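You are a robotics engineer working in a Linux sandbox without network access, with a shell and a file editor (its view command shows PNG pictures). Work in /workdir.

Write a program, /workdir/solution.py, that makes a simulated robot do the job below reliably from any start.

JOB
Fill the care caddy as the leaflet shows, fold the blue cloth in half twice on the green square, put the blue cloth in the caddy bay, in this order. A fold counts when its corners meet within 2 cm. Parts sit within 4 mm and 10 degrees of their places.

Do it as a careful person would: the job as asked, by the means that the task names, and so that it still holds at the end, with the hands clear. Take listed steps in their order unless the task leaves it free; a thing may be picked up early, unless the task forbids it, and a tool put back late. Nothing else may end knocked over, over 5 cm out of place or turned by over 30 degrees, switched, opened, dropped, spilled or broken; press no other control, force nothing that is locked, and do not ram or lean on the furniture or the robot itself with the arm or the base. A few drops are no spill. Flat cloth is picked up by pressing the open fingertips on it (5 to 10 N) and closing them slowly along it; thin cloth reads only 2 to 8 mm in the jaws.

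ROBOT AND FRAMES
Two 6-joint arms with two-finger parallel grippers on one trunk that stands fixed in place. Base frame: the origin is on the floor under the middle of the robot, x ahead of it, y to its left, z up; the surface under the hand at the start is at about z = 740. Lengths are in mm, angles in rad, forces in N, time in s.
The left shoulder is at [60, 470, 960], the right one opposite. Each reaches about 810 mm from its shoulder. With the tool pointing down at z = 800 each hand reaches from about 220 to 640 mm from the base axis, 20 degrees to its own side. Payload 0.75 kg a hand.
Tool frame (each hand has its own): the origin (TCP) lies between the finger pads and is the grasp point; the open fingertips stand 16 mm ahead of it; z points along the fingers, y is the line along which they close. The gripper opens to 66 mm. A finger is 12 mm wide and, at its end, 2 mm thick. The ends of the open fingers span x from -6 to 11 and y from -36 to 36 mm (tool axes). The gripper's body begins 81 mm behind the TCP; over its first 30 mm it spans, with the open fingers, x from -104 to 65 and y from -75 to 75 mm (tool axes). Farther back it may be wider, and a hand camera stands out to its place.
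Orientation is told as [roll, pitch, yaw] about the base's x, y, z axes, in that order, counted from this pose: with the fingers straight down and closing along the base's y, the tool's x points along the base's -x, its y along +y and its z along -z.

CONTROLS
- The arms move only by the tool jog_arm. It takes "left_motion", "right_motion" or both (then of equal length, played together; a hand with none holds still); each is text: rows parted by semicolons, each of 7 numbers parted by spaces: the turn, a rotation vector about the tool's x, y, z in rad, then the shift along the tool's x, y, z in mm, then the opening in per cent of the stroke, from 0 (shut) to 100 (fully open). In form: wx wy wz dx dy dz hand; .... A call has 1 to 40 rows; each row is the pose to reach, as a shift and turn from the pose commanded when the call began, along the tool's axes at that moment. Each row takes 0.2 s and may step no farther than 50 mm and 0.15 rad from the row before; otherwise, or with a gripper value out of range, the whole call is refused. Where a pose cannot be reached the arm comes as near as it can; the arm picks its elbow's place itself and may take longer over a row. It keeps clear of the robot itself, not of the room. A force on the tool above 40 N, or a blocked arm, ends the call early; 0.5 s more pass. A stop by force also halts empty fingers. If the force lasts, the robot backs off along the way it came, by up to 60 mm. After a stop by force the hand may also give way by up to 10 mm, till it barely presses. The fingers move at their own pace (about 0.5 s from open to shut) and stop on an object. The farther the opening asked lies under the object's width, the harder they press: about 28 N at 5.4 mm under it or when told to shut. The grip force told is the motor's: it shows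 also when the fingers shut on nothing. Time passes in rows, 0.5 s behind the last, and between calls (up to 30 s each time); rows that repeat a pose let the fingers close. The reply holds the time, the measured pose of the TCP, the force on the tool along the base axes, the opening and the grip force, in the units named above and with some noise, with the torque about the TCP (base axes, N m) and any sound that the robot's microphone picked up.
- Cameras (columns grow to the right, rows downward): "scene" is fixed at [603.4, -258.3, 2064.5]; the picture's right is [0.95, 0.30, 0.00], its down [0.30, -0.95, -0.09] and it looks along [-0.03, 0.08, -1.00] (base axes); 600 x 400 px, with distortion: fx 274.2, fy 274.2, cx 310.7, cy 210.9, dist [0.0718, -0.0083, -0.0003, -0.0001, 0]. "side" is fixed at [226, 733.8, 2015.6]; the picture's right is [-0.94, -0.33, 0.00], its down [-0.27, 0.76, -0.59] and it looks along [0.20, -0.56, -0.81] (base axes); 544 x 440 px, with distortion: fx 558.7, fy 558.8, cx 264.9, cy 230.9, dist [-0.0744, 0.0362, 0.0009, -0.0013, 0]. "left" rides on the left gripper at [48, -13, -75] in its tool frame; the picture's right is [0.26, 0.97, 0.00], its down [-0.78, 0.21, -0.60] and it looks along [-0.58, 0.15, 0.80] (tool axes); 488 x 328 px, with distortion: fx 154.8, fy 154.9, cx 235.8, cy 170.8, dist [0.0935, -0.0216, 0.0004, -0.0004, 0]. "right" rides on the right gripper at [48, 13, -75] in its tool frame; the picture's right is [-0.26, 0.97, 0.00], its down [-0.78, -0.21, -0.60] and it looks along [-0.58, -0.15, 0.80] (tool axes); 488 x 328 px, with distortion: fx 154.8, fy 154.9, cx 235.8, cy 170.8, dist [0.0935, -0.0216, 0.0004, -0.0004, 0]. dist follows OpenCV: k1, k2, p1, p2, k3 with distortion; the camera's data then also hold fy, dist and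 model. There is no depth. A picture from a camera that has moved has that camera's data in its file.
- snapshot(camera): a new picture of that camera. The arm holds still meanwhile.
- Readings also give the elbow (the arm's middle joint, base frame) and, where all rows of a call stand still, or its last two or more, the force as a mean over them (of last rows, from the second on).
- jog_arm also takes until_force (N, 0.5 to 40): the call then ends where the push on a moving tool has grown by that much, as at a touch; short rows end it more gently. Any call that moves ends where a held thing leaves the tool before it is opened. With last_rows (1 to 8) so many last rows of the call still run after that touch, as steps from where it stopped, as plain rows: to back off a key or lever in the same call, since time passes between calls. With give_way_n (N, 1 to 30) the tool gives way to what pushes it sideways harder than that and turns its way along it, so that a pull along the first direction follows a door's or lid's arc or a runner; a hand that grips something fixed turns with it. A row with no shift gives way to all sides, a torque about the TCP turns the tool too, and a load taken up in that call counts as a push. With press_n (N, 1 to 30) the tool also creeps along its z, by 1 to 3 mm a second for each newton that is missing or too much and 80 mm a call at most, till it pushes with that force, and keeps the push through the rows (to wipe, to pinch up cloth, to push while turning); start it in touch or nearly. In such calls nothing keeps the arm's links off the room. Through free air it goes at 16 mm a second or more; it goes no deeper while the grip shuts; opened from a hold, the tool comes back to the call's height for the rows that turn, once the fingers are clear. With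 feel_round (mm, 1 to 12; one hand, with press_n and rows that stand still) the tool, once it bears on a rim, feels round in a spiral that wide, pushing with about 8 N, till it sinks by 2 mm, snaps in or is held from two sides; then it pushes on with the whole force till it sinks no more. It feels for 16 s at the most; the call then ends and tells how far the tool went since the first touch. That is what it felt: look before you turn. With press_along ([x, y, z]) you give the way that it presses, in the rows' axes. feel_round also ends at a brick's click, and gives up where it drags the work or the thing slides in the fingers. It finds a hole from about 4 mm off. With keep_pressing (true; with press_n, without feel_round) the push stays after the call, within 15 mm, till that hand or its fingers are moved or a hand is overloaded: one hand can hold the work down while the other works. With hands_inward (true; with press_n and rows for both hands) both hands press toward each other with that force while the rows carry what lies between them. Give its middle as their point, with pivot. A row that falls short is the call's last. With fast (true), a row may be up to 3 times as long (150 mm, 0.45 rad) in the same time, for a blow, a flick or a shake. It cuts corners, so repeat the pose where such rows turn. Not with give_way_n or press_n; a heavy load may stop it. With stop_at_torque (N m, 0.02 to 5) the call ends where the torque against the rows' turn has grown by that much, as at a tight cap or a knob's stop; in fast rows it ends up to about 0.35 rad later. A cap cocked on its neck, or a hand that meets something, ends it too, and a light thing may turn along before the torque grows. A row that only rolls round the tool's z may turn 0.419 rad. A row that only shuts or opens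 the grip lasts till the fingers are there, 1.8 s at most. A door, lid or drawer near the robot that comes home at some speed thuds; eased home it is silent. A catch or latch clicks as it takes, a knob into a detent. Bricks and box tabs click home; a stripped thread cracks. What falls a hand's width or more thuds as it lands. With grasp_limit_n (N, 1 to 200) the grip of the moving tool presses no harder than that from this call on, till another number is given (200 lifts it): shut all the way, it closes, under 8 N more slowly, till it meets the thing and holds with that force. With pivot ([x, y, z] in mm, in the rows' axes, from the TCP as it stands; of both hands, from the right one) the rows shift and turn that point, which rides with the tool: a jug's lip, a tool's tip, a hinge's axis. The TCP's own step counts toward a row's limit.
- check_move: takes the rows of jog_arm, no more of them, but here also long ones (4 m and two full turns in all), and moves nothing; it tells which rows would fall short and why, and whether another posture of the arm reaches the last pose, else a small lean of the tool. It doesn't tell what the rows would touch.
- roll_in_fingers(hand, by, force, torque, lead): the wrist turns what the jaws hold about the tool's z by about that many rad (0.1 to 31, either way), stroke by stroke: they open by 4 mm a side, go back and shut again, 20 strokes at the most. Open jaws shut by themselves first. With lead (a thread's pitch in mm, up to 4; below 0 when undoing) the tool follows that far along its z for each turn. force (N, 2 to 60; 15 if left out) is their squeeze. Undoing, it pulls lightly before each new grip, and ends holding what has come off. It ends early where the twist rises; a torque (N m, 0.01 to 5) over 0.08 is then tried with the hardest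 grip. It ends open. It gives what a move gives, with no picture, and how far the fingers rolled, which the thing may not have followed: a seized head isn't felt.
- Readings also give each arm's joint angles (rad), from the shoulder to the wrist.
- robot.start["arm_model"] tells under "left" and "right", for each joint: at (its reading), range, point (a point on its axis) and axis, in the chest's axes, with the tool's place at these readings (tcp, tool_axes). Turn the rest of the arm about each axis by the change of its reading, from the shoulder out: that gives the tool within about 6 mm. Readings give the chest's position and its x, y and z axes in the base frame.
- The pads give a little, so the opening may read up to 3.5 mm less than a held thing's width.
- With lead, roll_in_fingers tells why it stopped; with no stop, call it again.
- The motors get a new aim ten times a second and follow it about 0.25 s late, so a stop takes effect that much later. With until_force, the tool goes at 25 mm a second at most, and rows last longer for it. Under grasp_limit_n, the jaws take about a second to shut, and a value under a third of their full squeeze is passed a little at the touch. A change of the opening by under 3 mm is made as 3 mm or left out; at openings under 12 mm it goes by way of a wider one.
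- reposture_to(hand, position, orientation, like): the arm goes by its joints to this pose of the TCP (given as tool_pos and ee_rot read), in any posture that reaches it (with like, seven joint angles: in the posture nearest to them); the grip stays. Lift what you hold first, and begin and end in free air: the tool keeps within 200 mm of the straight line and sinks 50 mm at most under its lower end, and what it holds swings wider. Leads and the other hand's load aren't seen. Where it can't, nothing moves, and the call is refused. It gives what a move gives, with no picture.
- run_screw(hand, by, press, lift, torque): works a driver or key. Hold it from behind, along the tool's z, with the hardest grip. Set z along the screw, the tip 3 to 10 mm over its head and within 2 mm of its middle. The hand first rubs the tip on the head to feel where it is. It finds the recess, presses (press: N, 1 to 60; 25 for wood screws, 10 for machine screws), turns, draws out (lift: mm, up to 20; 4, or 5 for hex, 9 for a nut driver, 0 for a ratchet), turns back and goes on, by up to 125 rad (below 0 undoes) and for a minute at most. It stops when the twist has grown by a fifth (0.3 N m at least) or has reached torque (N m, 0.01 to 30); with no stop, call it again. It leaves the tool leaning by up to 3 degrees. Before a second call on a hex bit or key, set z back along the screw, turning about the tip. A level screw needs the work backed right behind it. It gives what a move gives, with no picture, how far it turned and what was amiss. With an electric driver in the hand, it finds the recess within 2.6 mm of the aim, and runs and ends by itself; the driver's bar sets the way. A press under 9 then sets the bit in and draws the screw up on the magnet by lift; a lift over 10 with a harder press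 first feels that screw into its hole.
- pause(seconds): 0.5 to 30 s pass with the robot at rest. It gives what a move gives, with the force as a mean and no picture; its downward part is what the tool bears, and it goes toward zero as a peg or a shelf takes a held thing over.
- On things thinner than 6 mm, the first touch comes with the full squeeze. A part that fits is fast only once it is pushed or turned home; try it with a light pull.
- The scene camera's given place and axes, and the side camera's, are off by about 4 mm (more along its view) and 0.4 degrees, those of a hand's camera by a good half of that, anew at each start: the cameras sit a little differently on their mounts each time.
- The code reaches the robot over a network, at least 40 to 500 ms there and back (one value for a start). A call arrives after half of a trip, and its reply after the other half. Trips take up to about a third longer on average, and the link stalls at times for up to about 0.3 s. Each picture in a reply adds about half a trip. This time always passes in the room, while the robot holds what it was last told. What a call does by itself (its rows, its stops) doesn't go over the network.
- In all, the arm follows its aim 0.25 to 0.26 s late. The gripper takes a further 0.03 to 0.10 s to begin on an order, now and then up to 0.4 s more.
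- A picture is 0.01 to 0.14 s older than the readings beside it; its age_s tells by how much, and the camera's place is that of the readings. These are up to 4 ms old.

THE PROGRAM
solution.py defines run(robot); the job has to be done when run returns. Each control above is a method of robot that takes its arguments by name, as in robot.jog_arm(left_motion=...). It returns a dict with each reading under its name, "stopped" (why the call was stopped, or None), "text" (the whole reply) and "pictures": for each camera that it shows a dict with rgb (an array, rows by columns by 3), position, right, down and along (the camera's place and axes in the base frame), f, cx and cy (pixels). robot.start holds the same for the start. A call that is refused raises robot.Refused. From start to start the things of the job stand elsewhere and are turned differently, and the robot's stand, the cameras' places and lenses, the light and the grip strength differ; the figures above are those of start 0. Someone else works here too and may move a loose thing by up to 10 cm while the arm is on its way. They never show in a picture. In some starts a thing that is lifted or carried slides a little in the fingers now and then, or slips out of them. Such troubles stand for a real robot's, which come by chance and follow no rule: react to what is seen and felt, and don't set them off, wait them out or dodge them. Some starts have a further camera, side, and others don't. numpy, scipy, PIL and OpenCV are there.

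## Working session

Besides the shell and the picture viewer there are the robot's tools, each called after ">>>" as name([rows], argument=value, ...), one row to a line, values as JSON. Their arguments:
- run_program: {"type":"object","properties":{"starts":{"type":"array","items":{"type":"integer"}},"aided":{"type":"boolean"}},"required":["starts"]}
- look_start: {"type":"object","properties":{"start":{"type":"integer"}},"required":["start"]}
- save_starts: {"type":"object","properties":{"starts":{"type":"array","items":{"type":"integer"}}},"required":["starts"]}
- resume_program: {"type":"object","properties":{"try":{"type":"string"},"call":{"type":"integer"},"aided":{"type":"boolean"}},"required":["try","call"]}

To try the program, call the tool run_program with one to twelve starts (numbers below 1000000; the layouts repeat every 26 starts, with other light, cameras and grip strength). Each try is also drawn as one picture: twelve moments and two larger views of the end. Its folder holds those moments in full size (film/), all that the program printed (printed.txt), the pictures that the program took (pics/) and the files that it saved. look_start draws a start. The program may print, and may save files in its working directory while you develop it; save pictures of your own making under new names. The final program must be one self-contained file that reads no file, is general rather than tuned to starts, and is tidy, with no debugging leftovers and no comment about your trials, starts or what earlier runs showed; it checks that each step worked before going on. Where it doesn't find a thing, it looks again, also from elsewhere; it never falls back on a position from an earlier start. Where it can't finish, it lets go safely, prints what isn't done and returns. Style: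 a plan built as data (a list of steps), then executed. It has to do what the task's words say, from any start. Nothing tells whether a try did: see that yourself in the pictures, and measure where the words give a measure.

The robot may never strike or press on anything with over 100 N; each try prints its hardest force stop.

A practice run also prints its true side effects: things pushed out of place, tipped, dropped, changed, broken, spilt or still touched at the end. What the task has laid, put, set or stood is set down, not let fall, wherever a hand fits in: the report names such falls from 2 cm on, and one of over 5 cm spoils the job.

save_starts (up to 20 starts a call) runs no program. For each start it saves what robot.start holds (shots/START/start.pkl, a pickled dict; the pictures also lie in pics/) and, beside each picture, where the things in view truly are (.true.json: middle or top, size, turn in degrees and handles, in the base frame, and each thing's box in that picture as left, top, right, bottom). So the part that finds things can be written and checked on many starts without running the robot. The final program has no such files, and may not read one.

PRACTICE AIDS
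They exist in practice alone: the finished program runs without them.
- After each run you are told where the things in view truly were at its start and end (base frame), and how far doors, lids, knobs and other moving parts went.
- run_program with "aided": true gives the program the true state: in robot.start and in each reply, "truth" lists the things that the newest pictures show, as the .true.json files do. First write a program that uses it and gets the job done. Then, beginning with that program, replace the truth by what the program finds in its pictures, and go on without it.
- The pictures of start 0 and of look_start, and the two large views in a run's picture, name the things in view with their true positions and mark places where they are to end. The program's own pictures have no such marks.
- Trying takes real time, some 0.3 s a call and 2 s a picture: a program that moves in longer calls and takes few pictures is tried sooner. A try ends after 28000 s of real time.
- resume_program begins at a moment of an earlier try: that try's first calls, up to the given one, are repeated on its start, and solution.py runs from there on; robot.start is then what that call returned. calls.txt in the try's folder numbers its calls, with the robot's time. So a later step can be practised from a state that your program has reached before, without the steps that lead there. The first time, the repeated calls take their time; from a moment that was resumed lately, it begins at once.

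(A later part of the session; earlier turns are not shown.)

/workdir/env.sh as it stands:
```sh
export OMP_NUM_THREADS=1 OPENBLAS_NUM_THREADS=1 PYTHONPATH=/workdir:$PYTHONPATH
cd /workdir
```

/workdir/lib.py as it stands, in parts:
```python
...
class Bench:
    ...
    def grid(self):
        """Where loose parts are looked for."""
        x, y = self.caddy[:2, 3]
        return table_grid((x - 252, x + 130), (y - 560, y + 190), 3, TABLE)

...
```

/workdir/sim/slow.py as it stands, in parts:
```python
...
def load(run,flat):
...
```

```bash
cd /workdir; . ./env.sh; cat dev/view.py; ls runs/094_start14 runs/094_start14/pics | head -80; grep -n snapshot runs/094_start14/calls.txt | sed -n 28,50p
```

```text
from lib import *
def bgr(p,gain=200,gam=.8): return (p.rgb[...,::-1].clip(0,9)**gam*gain).clip(0,255).astype(np.uint8).copy()
def grid(ims,cols,out='/workdir/v/a.png',sc=1):
    ims=[cv2.resize(i,None,fx=sc,fy=sc,interpolation=cv2.INTER_AREA if sc<1 else cv2.INTER_CUBIC) for i in ims]
    H=max(i.shape[0] for i in ims);W=max(i.shape[1] for i in ims)
    ims=[cv2.copyMakeBorder(i,0,H-i.shape[0]+2,0,W-i.shape[1]+2,0) for i in ims]
    while len(ims)%cols: ims.append(ims[0]*0)
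    cv2.imwrite(out,np.vstack([np.hstack(ims[i:i+cols]) for i in range(0,len(ims),cols)]))
def label(im,t,at=(3,12)): cv2.putText(im,str(t),at,0,.42,(0,0,0),3); cv2.putText(im,str(t),at,0,.42,(0,255,255),1); return im
def top(p,xr,yr,res=1.5,z=TABLE,gain=200):
    """view from above: x up, y to the left"""
    x,y=np.meshgrid(np.arange(xr[1],xr[0],-res),np.arange(yr[1],yr[0],-res),indexing='ij')
    uv=p.pixels(np.stack([x,y,x*0+z],-1)); im=p.sample(p.rgb,uv)*(0.3+0.7*p.shows(uv))[...,None]
    return (im[...,::-1].clip(0,9)**.8*gain).clip(0,255).astype(np.uint8).copy()
def top_px(P,xr,yr,res=1.5): return (int(round((yr[1]-P[1])/res)),int(round((xr[1]-P[0])/res)))
def overlay(p,part,F,half=40,sc=3,edges=True):
    u,v=p.pixels(apply(F,UP*min(part.height,60)/2)).round(); im=cv2.resize(cv2.getRectSubPix(bgr(p),(2*half+1,2*half+1),(float(u),float(v))),None,fx=sc,fy=sc,interpolation=cv2.INTER_CUBIC)
    if edges:
        e=part.edges(apply(inverse(F),p.eye)).moved(F); h=p.find_edges(e,1.5); at=p.pixels(e.points); ok=h.found&(abs(np.sum((at-h.pixels)*h.across,1))<1)
        for q,o in zip((at-[u,v]+half+.5)*sc-.5,ok): cv2.circle(im,tuple(q.round().astype(int).tolist()),1,(255,0,0) if o else (0,0,255),-1)
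    return im
def from_truth(cal,truth,p): return apply(cal.caddy@inverse(flat_pose(*truth['care caddy']['centre'][:2],0,DECK)),p)
runs/094_start14:
calls.txt
ck_0038.pkl
film
film.png
full.txt
log.pkl
pics
printed.txt
shots.png
solution.py

runs/094_start14/pics:
000_left.json
000_left.png
000_right.json
000_right.png
000_scene.json
000_scene.png
000_side.json
000_side.png
004_left.json
004_left.png
007_left.json
007_left.png
009_left.json
009_left.png
012_left.json
012_left.png
014_left.json
014_left.png
017_left.json
017_left.png
020_left.json
020_left.png
025_right.json
025_right.png
027_right.json
027_right.png
030_right.json
030_right.png
032_right.json
032_right.png
036_right.json
036_right.png
039_right.json
039_right.png
041_right.json
041_right.png
044_right.json
044_right.png
046_right.json
046_right.png
049_right.json
049_right.png
054_right.json
054_right.png
056_right.json
056_right.png
060_left.json
060_left.png
062_left.json
062_left.png
064_left.json
064_left.png
067_left.json
067_left.png
070_left.json
070_left.png
074_left.json
074_left.png
076_left.json
076_left.png
084_left.json
084_left.png
096_left.json
096_left.png
097_left.json
097_left.png
102_left.json
77:77 175.4 s snapshot
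78:78 175.5 s snapshot
82:82 181.6 s snapshot
84:84 183.7 s snapshot
92:92 193.1 s snapshot
108:108 206.8 s snapshot
109:109 206.9 s snapshot
113:113 214.3 s snapshot
117:117 223.6 s snapshot
119:119 225.5 s snapshot
122:122 232.4 s snapshot
124:124 234.5 s snapshot
126:126 236.4 s snapshot
128:128 243.7 s snapshot
131:131 249.8 s snapshot
134:134 256.0 s snapshot
138:138 265.4 s snapshot
140:140 267.3 s snapshot
143:143 274.2 s snapshot
145:145 276.4 s snapshot
147:147 278.3 s snapshot
149:149 285.5 s snapshot
152:152 291.7 s snapshot
```

```bash
cd /workdir; . ./env.sh; ls runs/094_start14/pics | grep png | sed -n 42,56p; ls runs/094_start4/pics | grep png | tr '\n' ' ' | cut -c1-1800; grep -v "step gap" runs/094_start4/full.txt | grep -n -A22 "move purple" | cut -c1-200 | head -60
```

```text
146_left.png
148_left.png
150_left.png
153_left.png
156_left.png
159_left.png
164_right.png
166_right.png
170_left.png
172_left.png
174_left.png
176_left.png
180_left.png
183_left.png
188_right.png
000_left.png 000_right.png 000_scene.png 000_side.png 004_left.png 007_left.png 009_left.png 012_left.png 014_left.png 017_left.png 020_left.png 025_right.png 027_right.png 030_right.png 032_right.png 036_right.png 039_right.png 041_right.png 044_right.png 046_right.png 049_right.png 054_right.png 056_right.png 060_left.png 062_left.png 064_left.png 068_right.png 072_right.png 076_right.png 082_left.png 084_left.png 091_left.png 104_left.png 105_left.png 110_left.png 112_left.png 120_left.png 136_left.png 137_left.png 141_left.png 145_left.png 154_left.png 172_left.png 173_left.png 177_left.png 179_left.png 184_right.png 186_right.png 190_left.png 192_left.png 194_left.png 196_left.png 201_right.png 204_right.png 206_right.png 214_right.png 225_right.png 226_right.png 232_left.png 234_left.png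 242_left.png 257_left.png 258_left.png 262_left.png 265_left.png 269_right.png 271_right.png 275_left.png 277_left.png 279_left.png 282_right.png 285_right.png 291_left.png 294_left.png 301_left.png 321_left.png 322_left.png 327_right.png 330_right.png 339_right.png 347_right.png 348_right.png 354_left.png 357_left.png 365_left.png 379_left.png 380_left.png 383_left.png 387_right.png 389_right.png 393_left.png 395_left.png 397_left.png 400_right.png 403_right.png 405_right.png 409_left.png 411_left.png 413_left.png 416_right.png 419_right.png 421_right.png 425_left.png 427_left.png 429_left.png 432_right.png 434_right.png 437_left.png 439_left.png 441_left.png 444_right.png 446_right.png 450_left.png 452_left.png 454_left.png 457_right.png 460_right.png 462_right.png 465_left.png 468_left.png 470_left.png 473_right.png 475_right.png 478_left.png 480_left.png 482_left.png 485_right.png 487_right.png 490_left.png 493_left.png 495_left.png 
114:  move purple left cost 50 [454.2 170.6 744. ] tilt 30
115-   refit purple 0.00
116-looking again, since the purple is not where it was
117-  survey tub 0.2 lid 0.5 bot 1.3 cap 1.4 red 1.1 yel 1.1 pur 1.8
118-looking again, since there is no way to take hold of the purple
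119-  survey tub 0.2 lid 0.5 bot 1.3 cap 1.4 red 1.1 yel 1.1 pur 1.8
120-looking again, since there is no way to take hold of the purple
121-  survey tub 0.2 lid 0.5 bot 1.3 cap 1.4 red 1.1 yel 1.1 pur 5.6
122-looking again, since there is no way to take hold of the purple
123-  survey tub 0.2 lid 0.5 bot 1.3 cap 1.4 red 1.1 yel 1.1 pur 4.8
124-looking again, since there is no way to take hold of the purple
125-  survey tub 0.2 lid 0.5 bot 1.3 cap 1.4 red 1.1 yel 1.1 pur 1.7
126-looking again, since there is no way to take hold of the purple
127-  survey tub 0.2 lid 0.5 bot 1.3 cap 1.4 red 1.1 yel 1.1 pur 5.4
128-looking again, since there is no way to take hold of the purple
129-  survey tub 0.2 lid 0.5 bot 1.3 cap 1.4 red 1.1 yel 1.1 pur 4.1
130-looking again, since there is no way to take hold of the purple
131-  survey tub 0.2 lid 0.5 bot 1.3 cap 1.4 red 1.1 yel 1.1 pur 4.6
132-looking again, since there is no way to take hold of the purple
133-Traceback (most recent call last):
134-  File "/workdir/dev/wrap.py", line 35, in g
135-    try: f(r)
136-         ~^^^
```

```bash
cd /workdir; . ./env.sh; python - <<'EOF'
from dev.view import *
import pickle
for r,pat in (('094_start14','bottle'),('094_start4','purple')):
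    start,log=pickle.load(open(f'runs/{r}/log.pkl','rb'))
    last=None
    for i,(n,kw,rep) in enumerate(log):
        for t in rep.get('truth',[]) or []:
            if pat in t['name'] and 'cap' not in t['name'] and 'ring' not in t['name']:
                s=str(np.round(t.get('centre',t.get('top')),0))
                if s!=last: print(r,i+1,t['name'],s,t.get('size')); last=s
ims=[cv2.imread('runs/094_start14/pics/%s.png'%n) for n in ('159_left','183_left')]+[cv2.imread('runs/094_start4/pics/%s.png'%n) for n in ('383_left','397_left')]
grid(ims,2,sc=1.3)
EOF
```

```text
094_start14 1 oil bottle [ 323. -193.  785.] [32.0, 32.0, 90.0]
094_start4 1 purple nozzle brush [425. -86. 793.] [20.0, 20.0, 107.0]
094_start4 262 purple nozzle brush [484. -57. 750.] [20.0, 20.0, 107.0]
```

View /workdir/v/a.png

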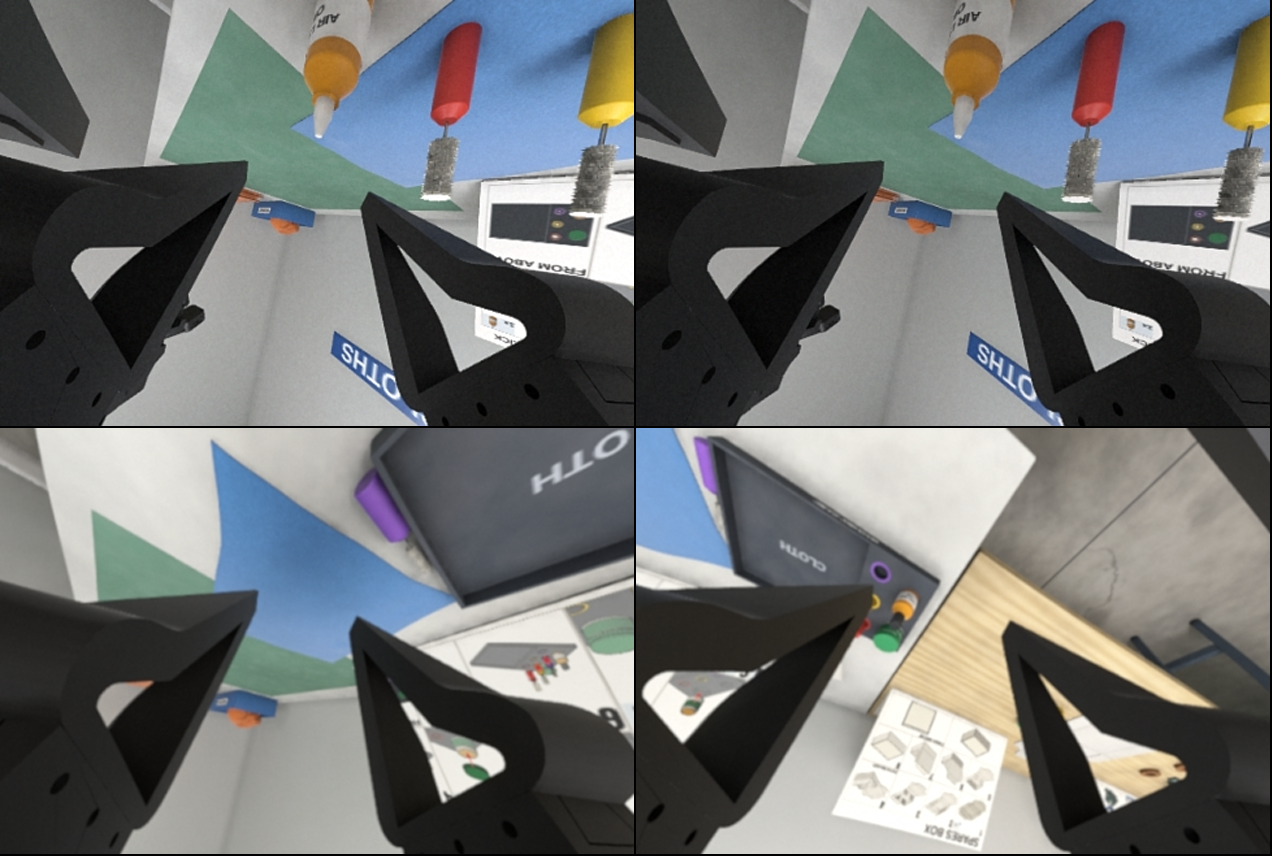

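```bash
cd /workdir; . ./env.sh; grep -v "step gap" runs/094_start4/full.txt | sed -n 28,113p | grep -v "before closing\|settled\|lowered\|in hand\|caddy 0" | cut -c1-170; python - <<'EOF'
import pickle,numpy as np
start,log=pickle.load(open(f'runs/094_start4/log.pkl','rb'))
print([(t['name'],np.round(t.get('centre',t.get('top')))) for t in start['truth'] if 'brush' in t['name'] or 'cap' in t['name']])
for i,(n,kw,rep) in enumerate(log[170:270],171):
    if n=='snapshot': print(i,kw,[(t['name'][:6],np.round(t.get('centre',t.get('top'))).tolist()) for t in rep['truth'] if 'purple n' in t['name']],np.round(rep[kw['camera']+'_tool_pos']))
EOF
```

```text
   pushed [ 1.3 -0.7 -2.2] [10.2 -4.8 10.4]
   refit lid 0.95
   seen [ 0.4  0.1 -0. ] 0.32702129211565695
      TRUE [0.  0.2] foot [784.0, 797.0] tilt 0
  move bottle left cost 75 [465.4 228.6 744. ] tilt 40
   refit bottle 0.76
   refit bottle 0.78
   width 30.4
   refit bottle 0.89
   refit bottle 0.61
   seen [ 2.2 -1.2  1.1] 0.9088764134307677
      TRUE [ 1.  -0.8] foot [744.0, 834.0] tilt 0
  move cap left cost 68 [465.2 226.8 814. ] tilt 65
   refit cap 0.92
   refit cap 0.00
looking again, since the cap is not where it was
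  survey tub 1.0 lid 1.1 bot 1.3 cap 2.1 red 4.0 yel 4.9 pur 3.5
  move cap right cost 74 [290.4  16.9 749. ] tilt 0
   refit cap 1.00
   refit cap 0.88
   width 16.0
   refit cap 0.98
   refit cap 0.99
      TRUE [-164.  -205.8] foot [737.0, 761.0] tilt 88
  move cap left cost 70 [465.2 226.8 814. ] tilt 75
   refit cap 1.00
   refit cap 1.00
   width 16.4
   refit cap 0.81
   [220] None ['heard: snap']
   pushed [ 3.  -1.3  1.7] [-3.9  6.9 11.1]
   refit cap 0.82
   seen [ 2.6 -1.   0.1] 0.8158669531032036
      TRUE [ 1.  -0.8] foot [814.0, 839.0] tilt 0
  move red left cost 67 [570.9 171.6 744. ] tilt 40
   refit red 0.92
   refit red 0.77
looking again, since the red is not where it was
  survey tub 1.0 lid 1.1 bot 1.3 cap 1.4 red 3.4 yel 5.4 pur 3.0
  move red left cost 67 [570.9 171.6 744. ] tilt 40
   refit red 0.97
   refit red 0.77
   width 18.4
   refit red 0.77
   refit red 0.48
   seen [ 2.2 -1.4  2. ] 1.3345611140032771
      TRUE [ 1.  -0.2] foot [744.0, 851.0] tilt 0
  move yellow right cost 71 [303.9   2.7 740. ] tilt 57
   refit yellow 1.00
   refit yellow 0.90
   width 18.4
   refit yellow 1.00
   refit yellow 0.99
      TRUE [-208.  -161.2] foot [740.0, 847.0] tilt 0
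  move yellow left cost 22 [512.3 171.  744. ] tilt 0
   refit yellow 0.87
   refit yellow 0.91
   width 18.4
   refit yellow 0.56
   refit yellow 0.29
   seen [-1.6  2.4  0.8] 4.108138872125161
      TRUE [ 1.  -0.2] foot [744.0, 851.0] tilt 0
[('red nozzle brush', array([ 344., -177.,  793.])), ('yellow nozzle brush', array([ 366., -239.,  750.])), ('purple nozzle brush', array([425., -86., 793.])), ('oil bottle cap', array([300., -16., 749.]))]Traceback (most recent call last):
  File "<stdin>", line 5, in <module>
KeyError: 'right_tool_pos'
```

```bash
cd /workdir; . ./env.sh; python - <<'EOF'
import pickle,numpy as np
start,log=pickle.load(open(f'runs/094_start4/log.pkl','rb'))
for i,(n,kw,rep) in enumerate(log[170:275],171):
    if n=='snapshot': print(i,kw,[(t['name'][:6],np.round(t.get('centre',t.get('top'))).tolist()) for t in rep['truth'] if 'brush' in t['name']],np.round(rep['pictures'][kw['camera']]['position']))
    elif i>225: print('    ',i,list(kw)[0][:5],np.round(rep[list(kw)[0].split('_')[0]+'_tool_pos']),np.round(rep[list(kw)[0].split('_')[0]+'_ee_rot'],2))
EOF
grep -i -A6 "side effect" runs/094_start4/printed.txt | cut -c1-300
```

```text
171 {'camera': 'right'} [('red no', [344.0, -177.0, 793.0]), ('yellow', [366.0, -239.0, 750.0]), ('purple', [425.0, -86.0, 793.0])] [ 334. -275.  968.]
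174 {'camera': 'right'} [('red no', [344.0, -177.0, 793.0]), ('yellow', [366.0, -239.0, 750.0]), ('purple', [425.0, -86.0, 793.0])] [305.   6. 893.]
176 {'camera': 'right'} [('red no', [344.0, -177.0, 793.0]), ('yellow', [366.0, -239.0, 750.0]), ('purple', [425.0, -86.0, 793.0])] [303.   8. 844.]
183 {'camera': 'right'} [('red no', [344.0, -177.0, 793.0]), ('yellow', [366.0, -239.0, 750.0]), ('purple', [425.0, -86.0, 793.0])] [258.  30. 855.]
194 {'camera': 'right'} [('red no', [344.0, -177.0, 793.0]), ('yellow', [366.0, -239.0, 750.0]), ('purple', [425.0, -86.0, 793.0])] [261.  28. 865.]
195 {'camera': 'right'} [('red no', [344.0, -177.0, 793.0]), ('yellow', [366.0, -239.0, 750.0]), ('purple', [425.0, -86.0, 793.0])] [261.  28. 866.]
200 {'camera': 'left'} [('red no', [344.0, -177.0, 793.0]), ('yellow', [366.0, -239.0, 750.0]), ('purple', [425.0, -86.0, 793.0])] [283.  -3. 908.]
202 {'camera': 'left'} [('red no', [344.0, -177.0, 793.0]), ('yellow', [366.0, -239.0, 750.0]), ('purple', [425.0, -86.0, 793.0])] [288.  -0. 858.]
209 {'camera': 'left'} [('red no', [344.0, -177.0, 793.0]), ('yellow', [366.0, -239.0, 750.0]), ('purple', [425.0, -86.0, 793.0])] [412. 147. 838.]
224 {'camera': 'left'} [('red no', [344.0, -177.0, 793.0]), ('yellow', [366.0, -239.0, 750.0]), ('purple', [425.0, -86.0, 793.0])] [417. 146. 832.]
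225 {'camera': 'left'} [('red no', [344.0, -177.0, 793.0]), ('yellow', [366.0, -239.0, 750.0]), ('purple', [425.0, -86.0, 793.0])] [417. 146. 832.]
     226 left_ [460. 220. 880.] [-0.16 -1.29  1.05]
     227 left_ [ 328. -148.  894.] [-0.08 -0.7  -1.15]
228 {'camera': 'left'} [('red no', [344.0, -177.0, 793.0]), ('yellow', [366.0, -239.0, 750.0]), ('purple', [425.0, -86.0, 793.0])] [287. -72. 921.]
     229 left_ [ 346. -181.  890.] [-0.09 -0.71 -1.15]
     230 left_ [ 346. -181.  799.] [-0.09 -0.7  -1.14]
231 {'camera': 'left'} [('red no', [344.0, -177.0, 793.0]), ('yellow', [366.0, -239.0, 750.0]), ('purple', [425.0, -86.0, 793.0])] [ 305. -106.  826.]
     232 left_ [ 347. -179.  900.] [-0.09 -0.67 -1.15]
     233 left_ [ 353.  464. 1000.] [-0.06 -0.02  0.07]
     234 right [ 322. -259.  996.] [ 0.09 -0.16 -0.31]
235 {'camera': 'right'} [('red no', [344.0, -177.0, 793.0]), ('yellow', [366.0, -239.0, 750.0]), ('purple', [425.0, -86.0, 793.0])] [ 268. -234. 1064.]
     236 right [ 328. -149.  996.] [ 0.09 -0.16 -0.1 ]
237 {'camera': 'right'} [('red no', [344.0, -177.0, 793.0]), ('yellow', [366.0, -239.0, 750.0]), ('purple', [425.0, -86.0, 793.0])] [ 269. -136. 1064.]
     238 right [ 322. -592.  998.] [ 0.01  0.01 -0.44]
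     239 left_ [312.  36. 998.] [-0.17 -0.04  0.56]
240 {'camera': 'left'} [('red no', [344.0, -177.0, 793.0]), ('yellow', [366.0, -239.0, 750.0]), ('purple', [425.0, -86.0, 793.0])] [ 270.   10. 1072.]
     241 left_ [316. 141. 996.] [-0.13 -0.11  0.18]
242 {'camera': 'left'} [('red no', [344.0, -177.0, 793.0]), ('yellow', [366.0, -239.0, 750.0]), ('purple', [425.0, -86.0, 793.0])] [ 261.  129. 1066.]
     243 left_ [312. 235. 998.] [-0.14 -0.11  0.35]
244 {'camera': 'left'} [('red no', [344.0, -177.0, 793.0]), ('yellow', [366.0, -239.0, 750.0]), ('purple', [425.0, -86.0, 793.0])] [ 261.  214. 1068.]
     245 left_ [ 354.  462. 1000.] [-0.06 -0.02  0.07]
     246 right [ 370. -258.  890.] [0.04 0.08 0.75]
247 {'camera': 'right'} [('red no', [344.0, -177.0, 793.0]), ('yellow', [366.0, -239.0, 750.0]), ('purple', [425.0, -86.0, 793.0])] [ 332. -278.  970.]
     248 right [ 369. -258.  906.] [0.04 0.08 0.75]
     249 right [ 422. -164.  890.] [-0.02  0.35  1.09]
250 {'camera': 'right'} [('red no', [344.0, -177.0, 793.0]), ('yellow', [366.0, -239.0, 750.0]), ('purple', [425.0, -86.0, 793.0])] [ 400. -173.  977.]
     251 right [ 421. -164.  904.] [-0.01  0.37  1.09]
     252 right [ 323. -594.  997.] [ 0.01  0.   -0.45]
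     253 left_ [ 325. -150. 1002.] [-0.09 -0.71 -1.16]
     254 left_ [ 326. -150.  892.] [-0.09 -0.7  -1.15]
255 {'camera': 'left'} [('red no', [344.0, -177.0, 793.0]), ('yellow', [366.0, -239.0, 750.0]), ('purple', [425.0, -86.0, 793.0])] [286. -74. 919.]
     256 left_ [ 347. -178.  888.] [-0.09 -0.71 -1.15]
     257 left_ [ 349. -181.  799.] [-0.09 -0.71 -1.14]
258 {'camera': 'left'} [('red no', [344.0, -177.0, 793.0]), ('yellow', [366.0, -239.0, 750.0]), ('purple', [425.0, -86.0, 793.0])] [ 308. -105.  826.]
     259 left_ [ 348. -180.  796.] [-0.1  -0.71 -1.13]
     260 left_ [ 347. -180.  796.] [-0.1  -0.71 -1.13]
     261 left_ [ 346. -178.  907.] [-0.09 -0.68 -1.13]
     262 left_ [572. 170. 907.] [-0.07 -0.64  0.53]
     263 left_ [572. 167. 822.] [-0.08 -0.64  0.54]
     264 left_ [572. 169. 822.] [-0.08 -0.65  0.54]
265 {'camera': 'left'} [('red no', [572.0, 165.0, 829.0]), ('yellow', [366.0, -239.0, 750.0]), ('purple', [484.0, -57.0, 750.0])] [505. 121. 854.]
     266 left_ [574. 170. 817.] [-0.07 -0.66  0.53]
     267 left_ [574. 170. 813.] [-0.06 -0.67  0.52]
     268 left_ [576. 168. 812.] [-0.07 -0.68  0.53]
     269 left_ [575. 169. 810.] [-0.07 -0.68  0.53]
     270 left_ [572. 170. 808.] [-0.05 -0.68  0.53]
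     271 left_ [574. 169. 808.] [-0.06 -0.68  0.53]
     272 left_ [574. 169. 808.] [-0.06 -0.68  0.53]
     273 left_ [575. 170. 809.] [-0.06 -0.69  0.53]
     274 left_ [575. 169. 808.] [-0.07 -0.69  0.54]
     275 left_ [573. 169. 802.] [-0.06 -0.69  0.54]
```

```bash
cd /workdir; . ./env.sh; grep -v "step gap" runs/094_start7/full.txt | grep -n -A75 "move red" | cut -c1-150 | head -100; python - <<'EOF'
import pickle,numpy as np
start,log=pickle.load(open(f'runs/094_start7/log.pkl','rb'))
print([(i,kw['camera']) for i,(n,kw,rep) in enumerate(log,1) if n=='snapshot'][40:90])
EOF
ls runs/094_start7/pics | grep png | tr '\n' ' ' | cut -c600-1500
```

```text
45:  move red left cost 59 [349.6 195.5 740. ] tilt 30
46-   refit red 1.00
47-   refit red 0.21
48-looking again, since the red is not where it was
49-  survey tub 0.8 lid 0.9 bot 1.3 cap 3.1 red 2.1 yel 2.1 pur 1.2
50:  move red left cost 58 [349.6 195.5 740. ] tilt 30
51-   refit red 1.00
52-   refit red 0.30
53-looking again, since the red is not where it was
54-  survey tub 0.8 lid 0.9 bot 1.3 cap 3.1 red 2.2 yel 1.9 pur 1.6
55:  move red left cost 59 [349.6 195.5 740. ] tilt 30
56-   refit red 1.00
57-   refit red 0.32
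58-looking again, since the red is not where it was
59-  survey tub 0.8 lid 0.9 bot 1.3 cap 2.0 red 2.5 yel 2.5 pur 1.6
60:  move red left cost 59 [349.6 195.5 740. ] tilt 30
61-   refit red 0.93
62-   refit red 0.23
63-looking again, since the red is not where it was
64-  survey tub 0.8 lid 0.9 bot 1.3 cap 2.8 red 2.2 yel 1.9 pur 1.5
65:  move red left cost 59 [349.6 195.5 740. ] tilt 30
66-   refit red 1.00
67-   refit red 0.31
68-looking again, since the red is not where it was
69-  survey tub 0.8 lid 0.9 bot 1.3 cap 2.0 red 2.1 yel 2.1 pur 1.4
70:  move red left cost 59 [349.6 195.5 740. ] tilt 30
71-   refit red 0.81
72-   refit red 0.21
73-looking again, since the red is not where it was
74-  survey tub 0.8 lid 0.9 bot 1.3 cap 1.8 red 2.2 yel 2.0 pur 1.4
75:  move red left cost 58 [349.6 195.5 740. ] tilt 30
76-   refit red 1.00
77-   refit red 0.79
78-   before closing [-0.6 -0.2 -3.5]
79-   width 18.8
80-   refit red 0.42
81-   refit red 0.36
82-   refit red 0.42
83-   refit red 0.33
84-   in hand [ 0.1 -0.1 -0.1] [-0.2  0.3 -0.1]
85-   refit red 0.72
86-      TRUE [-270.    28.8] foot [740.0, 847.0] tilt 0
87-  move cap right cost 78 [349.6   3.  749. ] tilt 0
88-   refit cap 0.97
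89-   refit cap 0.82
90-   before closing [ 0.1 -0.3  0.1]
91-   width 16.9
92-   refit cap 0.57
93-   in hand [-0.9 -0.1 -0.4] [-0.  -1.1  0.1]
94-   refit cap 0.85
95-      TRUE [-166.  -207.8] foot [737.0, 761.0] tilt 88
96-  move cap left cost 68 [514.6 223.2 814. ] tilt 65
97-   refit cap 0.89
98-   refit cap 0.64
99-   before closing [ 0.6  0.5 -0.4]
100-   width 16.8
101-   refit cap 0.39
102-   refit cap 0.39
103-   refit cap 0.38
104-   refit cap 0.38
105-   in hand [-2.  -0.1 -0.5] [-0.  -1.3 -0. ]
106-   caddy 0.66 [ 1.2  1.1 -0.6] [ 0.2 -0.1 -0.1]
107-   settled True [ 0.2  0.3 24.8]
108-   lowered [ 1.6 -1.8  0.6] [-7.5  0.4 10.6]
109-   [362] None ['heard: snap']
110-   pushed [ 0.7 -1.3 -0.3] [-10.2   0.8  13.2]
111-   refit cap 0.71
112-   seen [ 1.1 -1.   3.2] 2.5290352181594944
113-      TRUE [ 1.  -0.8] foot [814.0, 839.0] tilt 0
114:  move red left cost 44 [621.  167.6 744. ] tilt 20
115-   refit red 0.82
116-   refit red 0.68
117-   before closing [ 0.3 -0.2  0.6]
118-   width 18.8
119-   refit red 0.82
120-   in hand [ 2.7 -0.   0.2] [-0.1  1.5 -0. ]
121-   caddy 0.45 [ 1.5  0.3 -0.1] [-0.2  0.2 -0.1]
122-   settled True [ 0.3 -0.2 17.7]
123-   lowered [ 1.8 -1.1 16.8] [13.8 -6.3  8.1]
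124-RETRY red [ 1.8 -1.1 16.8]
125-      TRUE [ 3.  -0.2] foot [760.0, 867.0] tilt 1
126-   refit red 0.75
127-   in hand [4.7 0.1 0.3] [-0.1  3.2 -0. ]
128-   caddy 0.46 [ 0.3 -1.   1.4] [-0.2  0.1  0.2]
129-   settled False [-0.8  0.2 16.9]
130-   lowered [ 0.9 -1.6 15.9] [15.3 -8.   7.7]
131-RETRY red [ 0.9 -1.6 15.9]
132-      TRUE [ 0.  -0.2] foot [759.0, 867.0] tilt 4
133-   refit red 0.54
134-   refit red 0.59
135-   refit red 0.62
136-   refit red 0.65
137-   in hand [4.6 0.  0.3] [-0.1  4.5 -0. ]
138-   caddy 0.59 [-2.1  0.1  0.3] [-0.  -0.   0.2]
139-   settled False [-0.5 -0.  20.8]
140-   lowered [ 2.5 -0.3 18. ] [ 6.4 -3.5  8. ]
141-RETRY red [ 2.5 -0.3 18. ]
142-      TRUE [-3.   2.8] foot [758.0, 868.0] tilt 8
143-   refit red 0.53
144-   refit red 0.58
[(153, 'left'), (157, 'right'), (159, 'right'), (162, 'left'), (164, 'left'), (166, 'left'), (169, 'right'), (172, 'right'), (177, 'left'), (180, 'left'), (184, 'right'), (186, 'right'), (189, 'left'), (191, 'left'), (193, 'left'), (196, 'right'), (199, 'right'), (204, 'left'), (207, 'left'), (211, 'right'), (213, 'right'), (216, 'left'), (218, 'left'), (220, 'left'), (223, 'left'), (226, 'left'), (230, 'right'), (232, 'right'), (235, 'left'), (237, 'left'), (239, 'left'), (242, 'right'), (245, 'right'), (250, 'left'), (253, 'left'), (257, 'right'), (259, 'right'), (262, 'left'), (264, 'left'), (266, 'left'), (269, 'left'), (272, 'left'), (276, 'right'), (278, 'right'), (281, 'left'), (283, 'left'), (285, 'left'), (288, 'left'), (291, 'left'), (298, 'left')]
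g 184_right.png 186_right.png 189_left.png 191_left.png 194_left.png 197_right.png 201_right.png 206_left.png 210_left.png 214_right.png 216_right.png 220_left.png 222_left.png 224_left.png 227_right.png 231_right.png 237_left.png 240_left.png 244_right.png 246_right.png 250_left.png 252_left.png 254_left.png 258_left.png 261_left.png 265_right.png 267_right.png 271_left.png 273_left.png 275_left.png 278_right.png 281_right.png 287_left.png 290_left.png 295_right.png 297_right.png 300_left.png 302_left.png 304_left.png 308_left.png 311_left.png 315_right.png 317_right.png 320_left.png 322_left.png 325_left.png 328_left.png 331_left.png 339_left.png 349_left.png 350_left.png 355_right.png 357_right.png 367_right.png 375_right.png 376_right.png 381_left.png 383_left.png 392_left.png 409_left.png 410_left.png 413_left.png 416_left.png 426_left.png 434_left.png 436_left.png 446_left.png 448_l
```

```bash
cd /workdir; . ./env.sh; grep -v "step gap" runs/094_start7/full.txt | sed -n 143,205p | grep "RETRY\|TRUE\|in hand\|FELT\|look\|move\|settled" | cut -c1-150; python - <<'EOF'
from dev.view import *
ims=[cv2.imread('runs/094_start7/pics/%s.png'%n) for n in ('206_left','210_left','392_left','409_left')]
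grid(ims,2,sc=1.3)
EOF
```

```text
   in hand [5.1 0.1 0.2] [-0.1  2.1 -0. ]
   settled False [ 0.4 -0.3 21.2]
RETRY red [ 2.3  0.3 19.8]
      TRUE [-5.   5.8] foot [759.0, 869.0] tilt 9
   in hand [6.2 0.1 0.2] [-0.1  3.8 -0. ]
   settled False [-2.6 -1.5 21. ]
FELT [-0.2 -2.6 18.2] [-13.2   8.2   8.3]
RETRY red [-0.2 -2.6 18.2]
      TRUE [-12.   10.8] foot [759.0, 869.0] tilt 6
   in hand [-2.9 -0.2 11.3] [-0.1  9.  -0. ]
   settled False [ 0.4 -0.4 21. ]
FELT [-0.8 -0.5 16.8] [16.9 -8.5  8.8]
RETRY red [-0.8 -0.5 16.8]
      TRUE [-15.   13.8] foot [759.0, 869.0] tilt 8
   in hand [-1.2  0.2 -0.1] [ 0.2 -0.5  0. ]
   settled False [-2.   0.6 21.6]
FELT [ 2.5 -1.  16. ] [15.4 -6.8 10.1]
RETRY red [ 2.5 -1.  16. ]
      TRUE [-14.   13.8] foot [759.0, 869.0] tilt 8
   in hand [3.5 0.  0.3] [-0.1  3.8 -0. ]
      TRUE [-267.    29.8] foot [740.0, 847.0] tilt 0
looking again, since the red does not go into its place
  move red left cost 43 [618.7 166.8 744. ] tilt 20
   in hand [2.4 0.  0.2] [-0.   1.9 -0. ]
   settled False [ 1.  -1.1 16. ]
```

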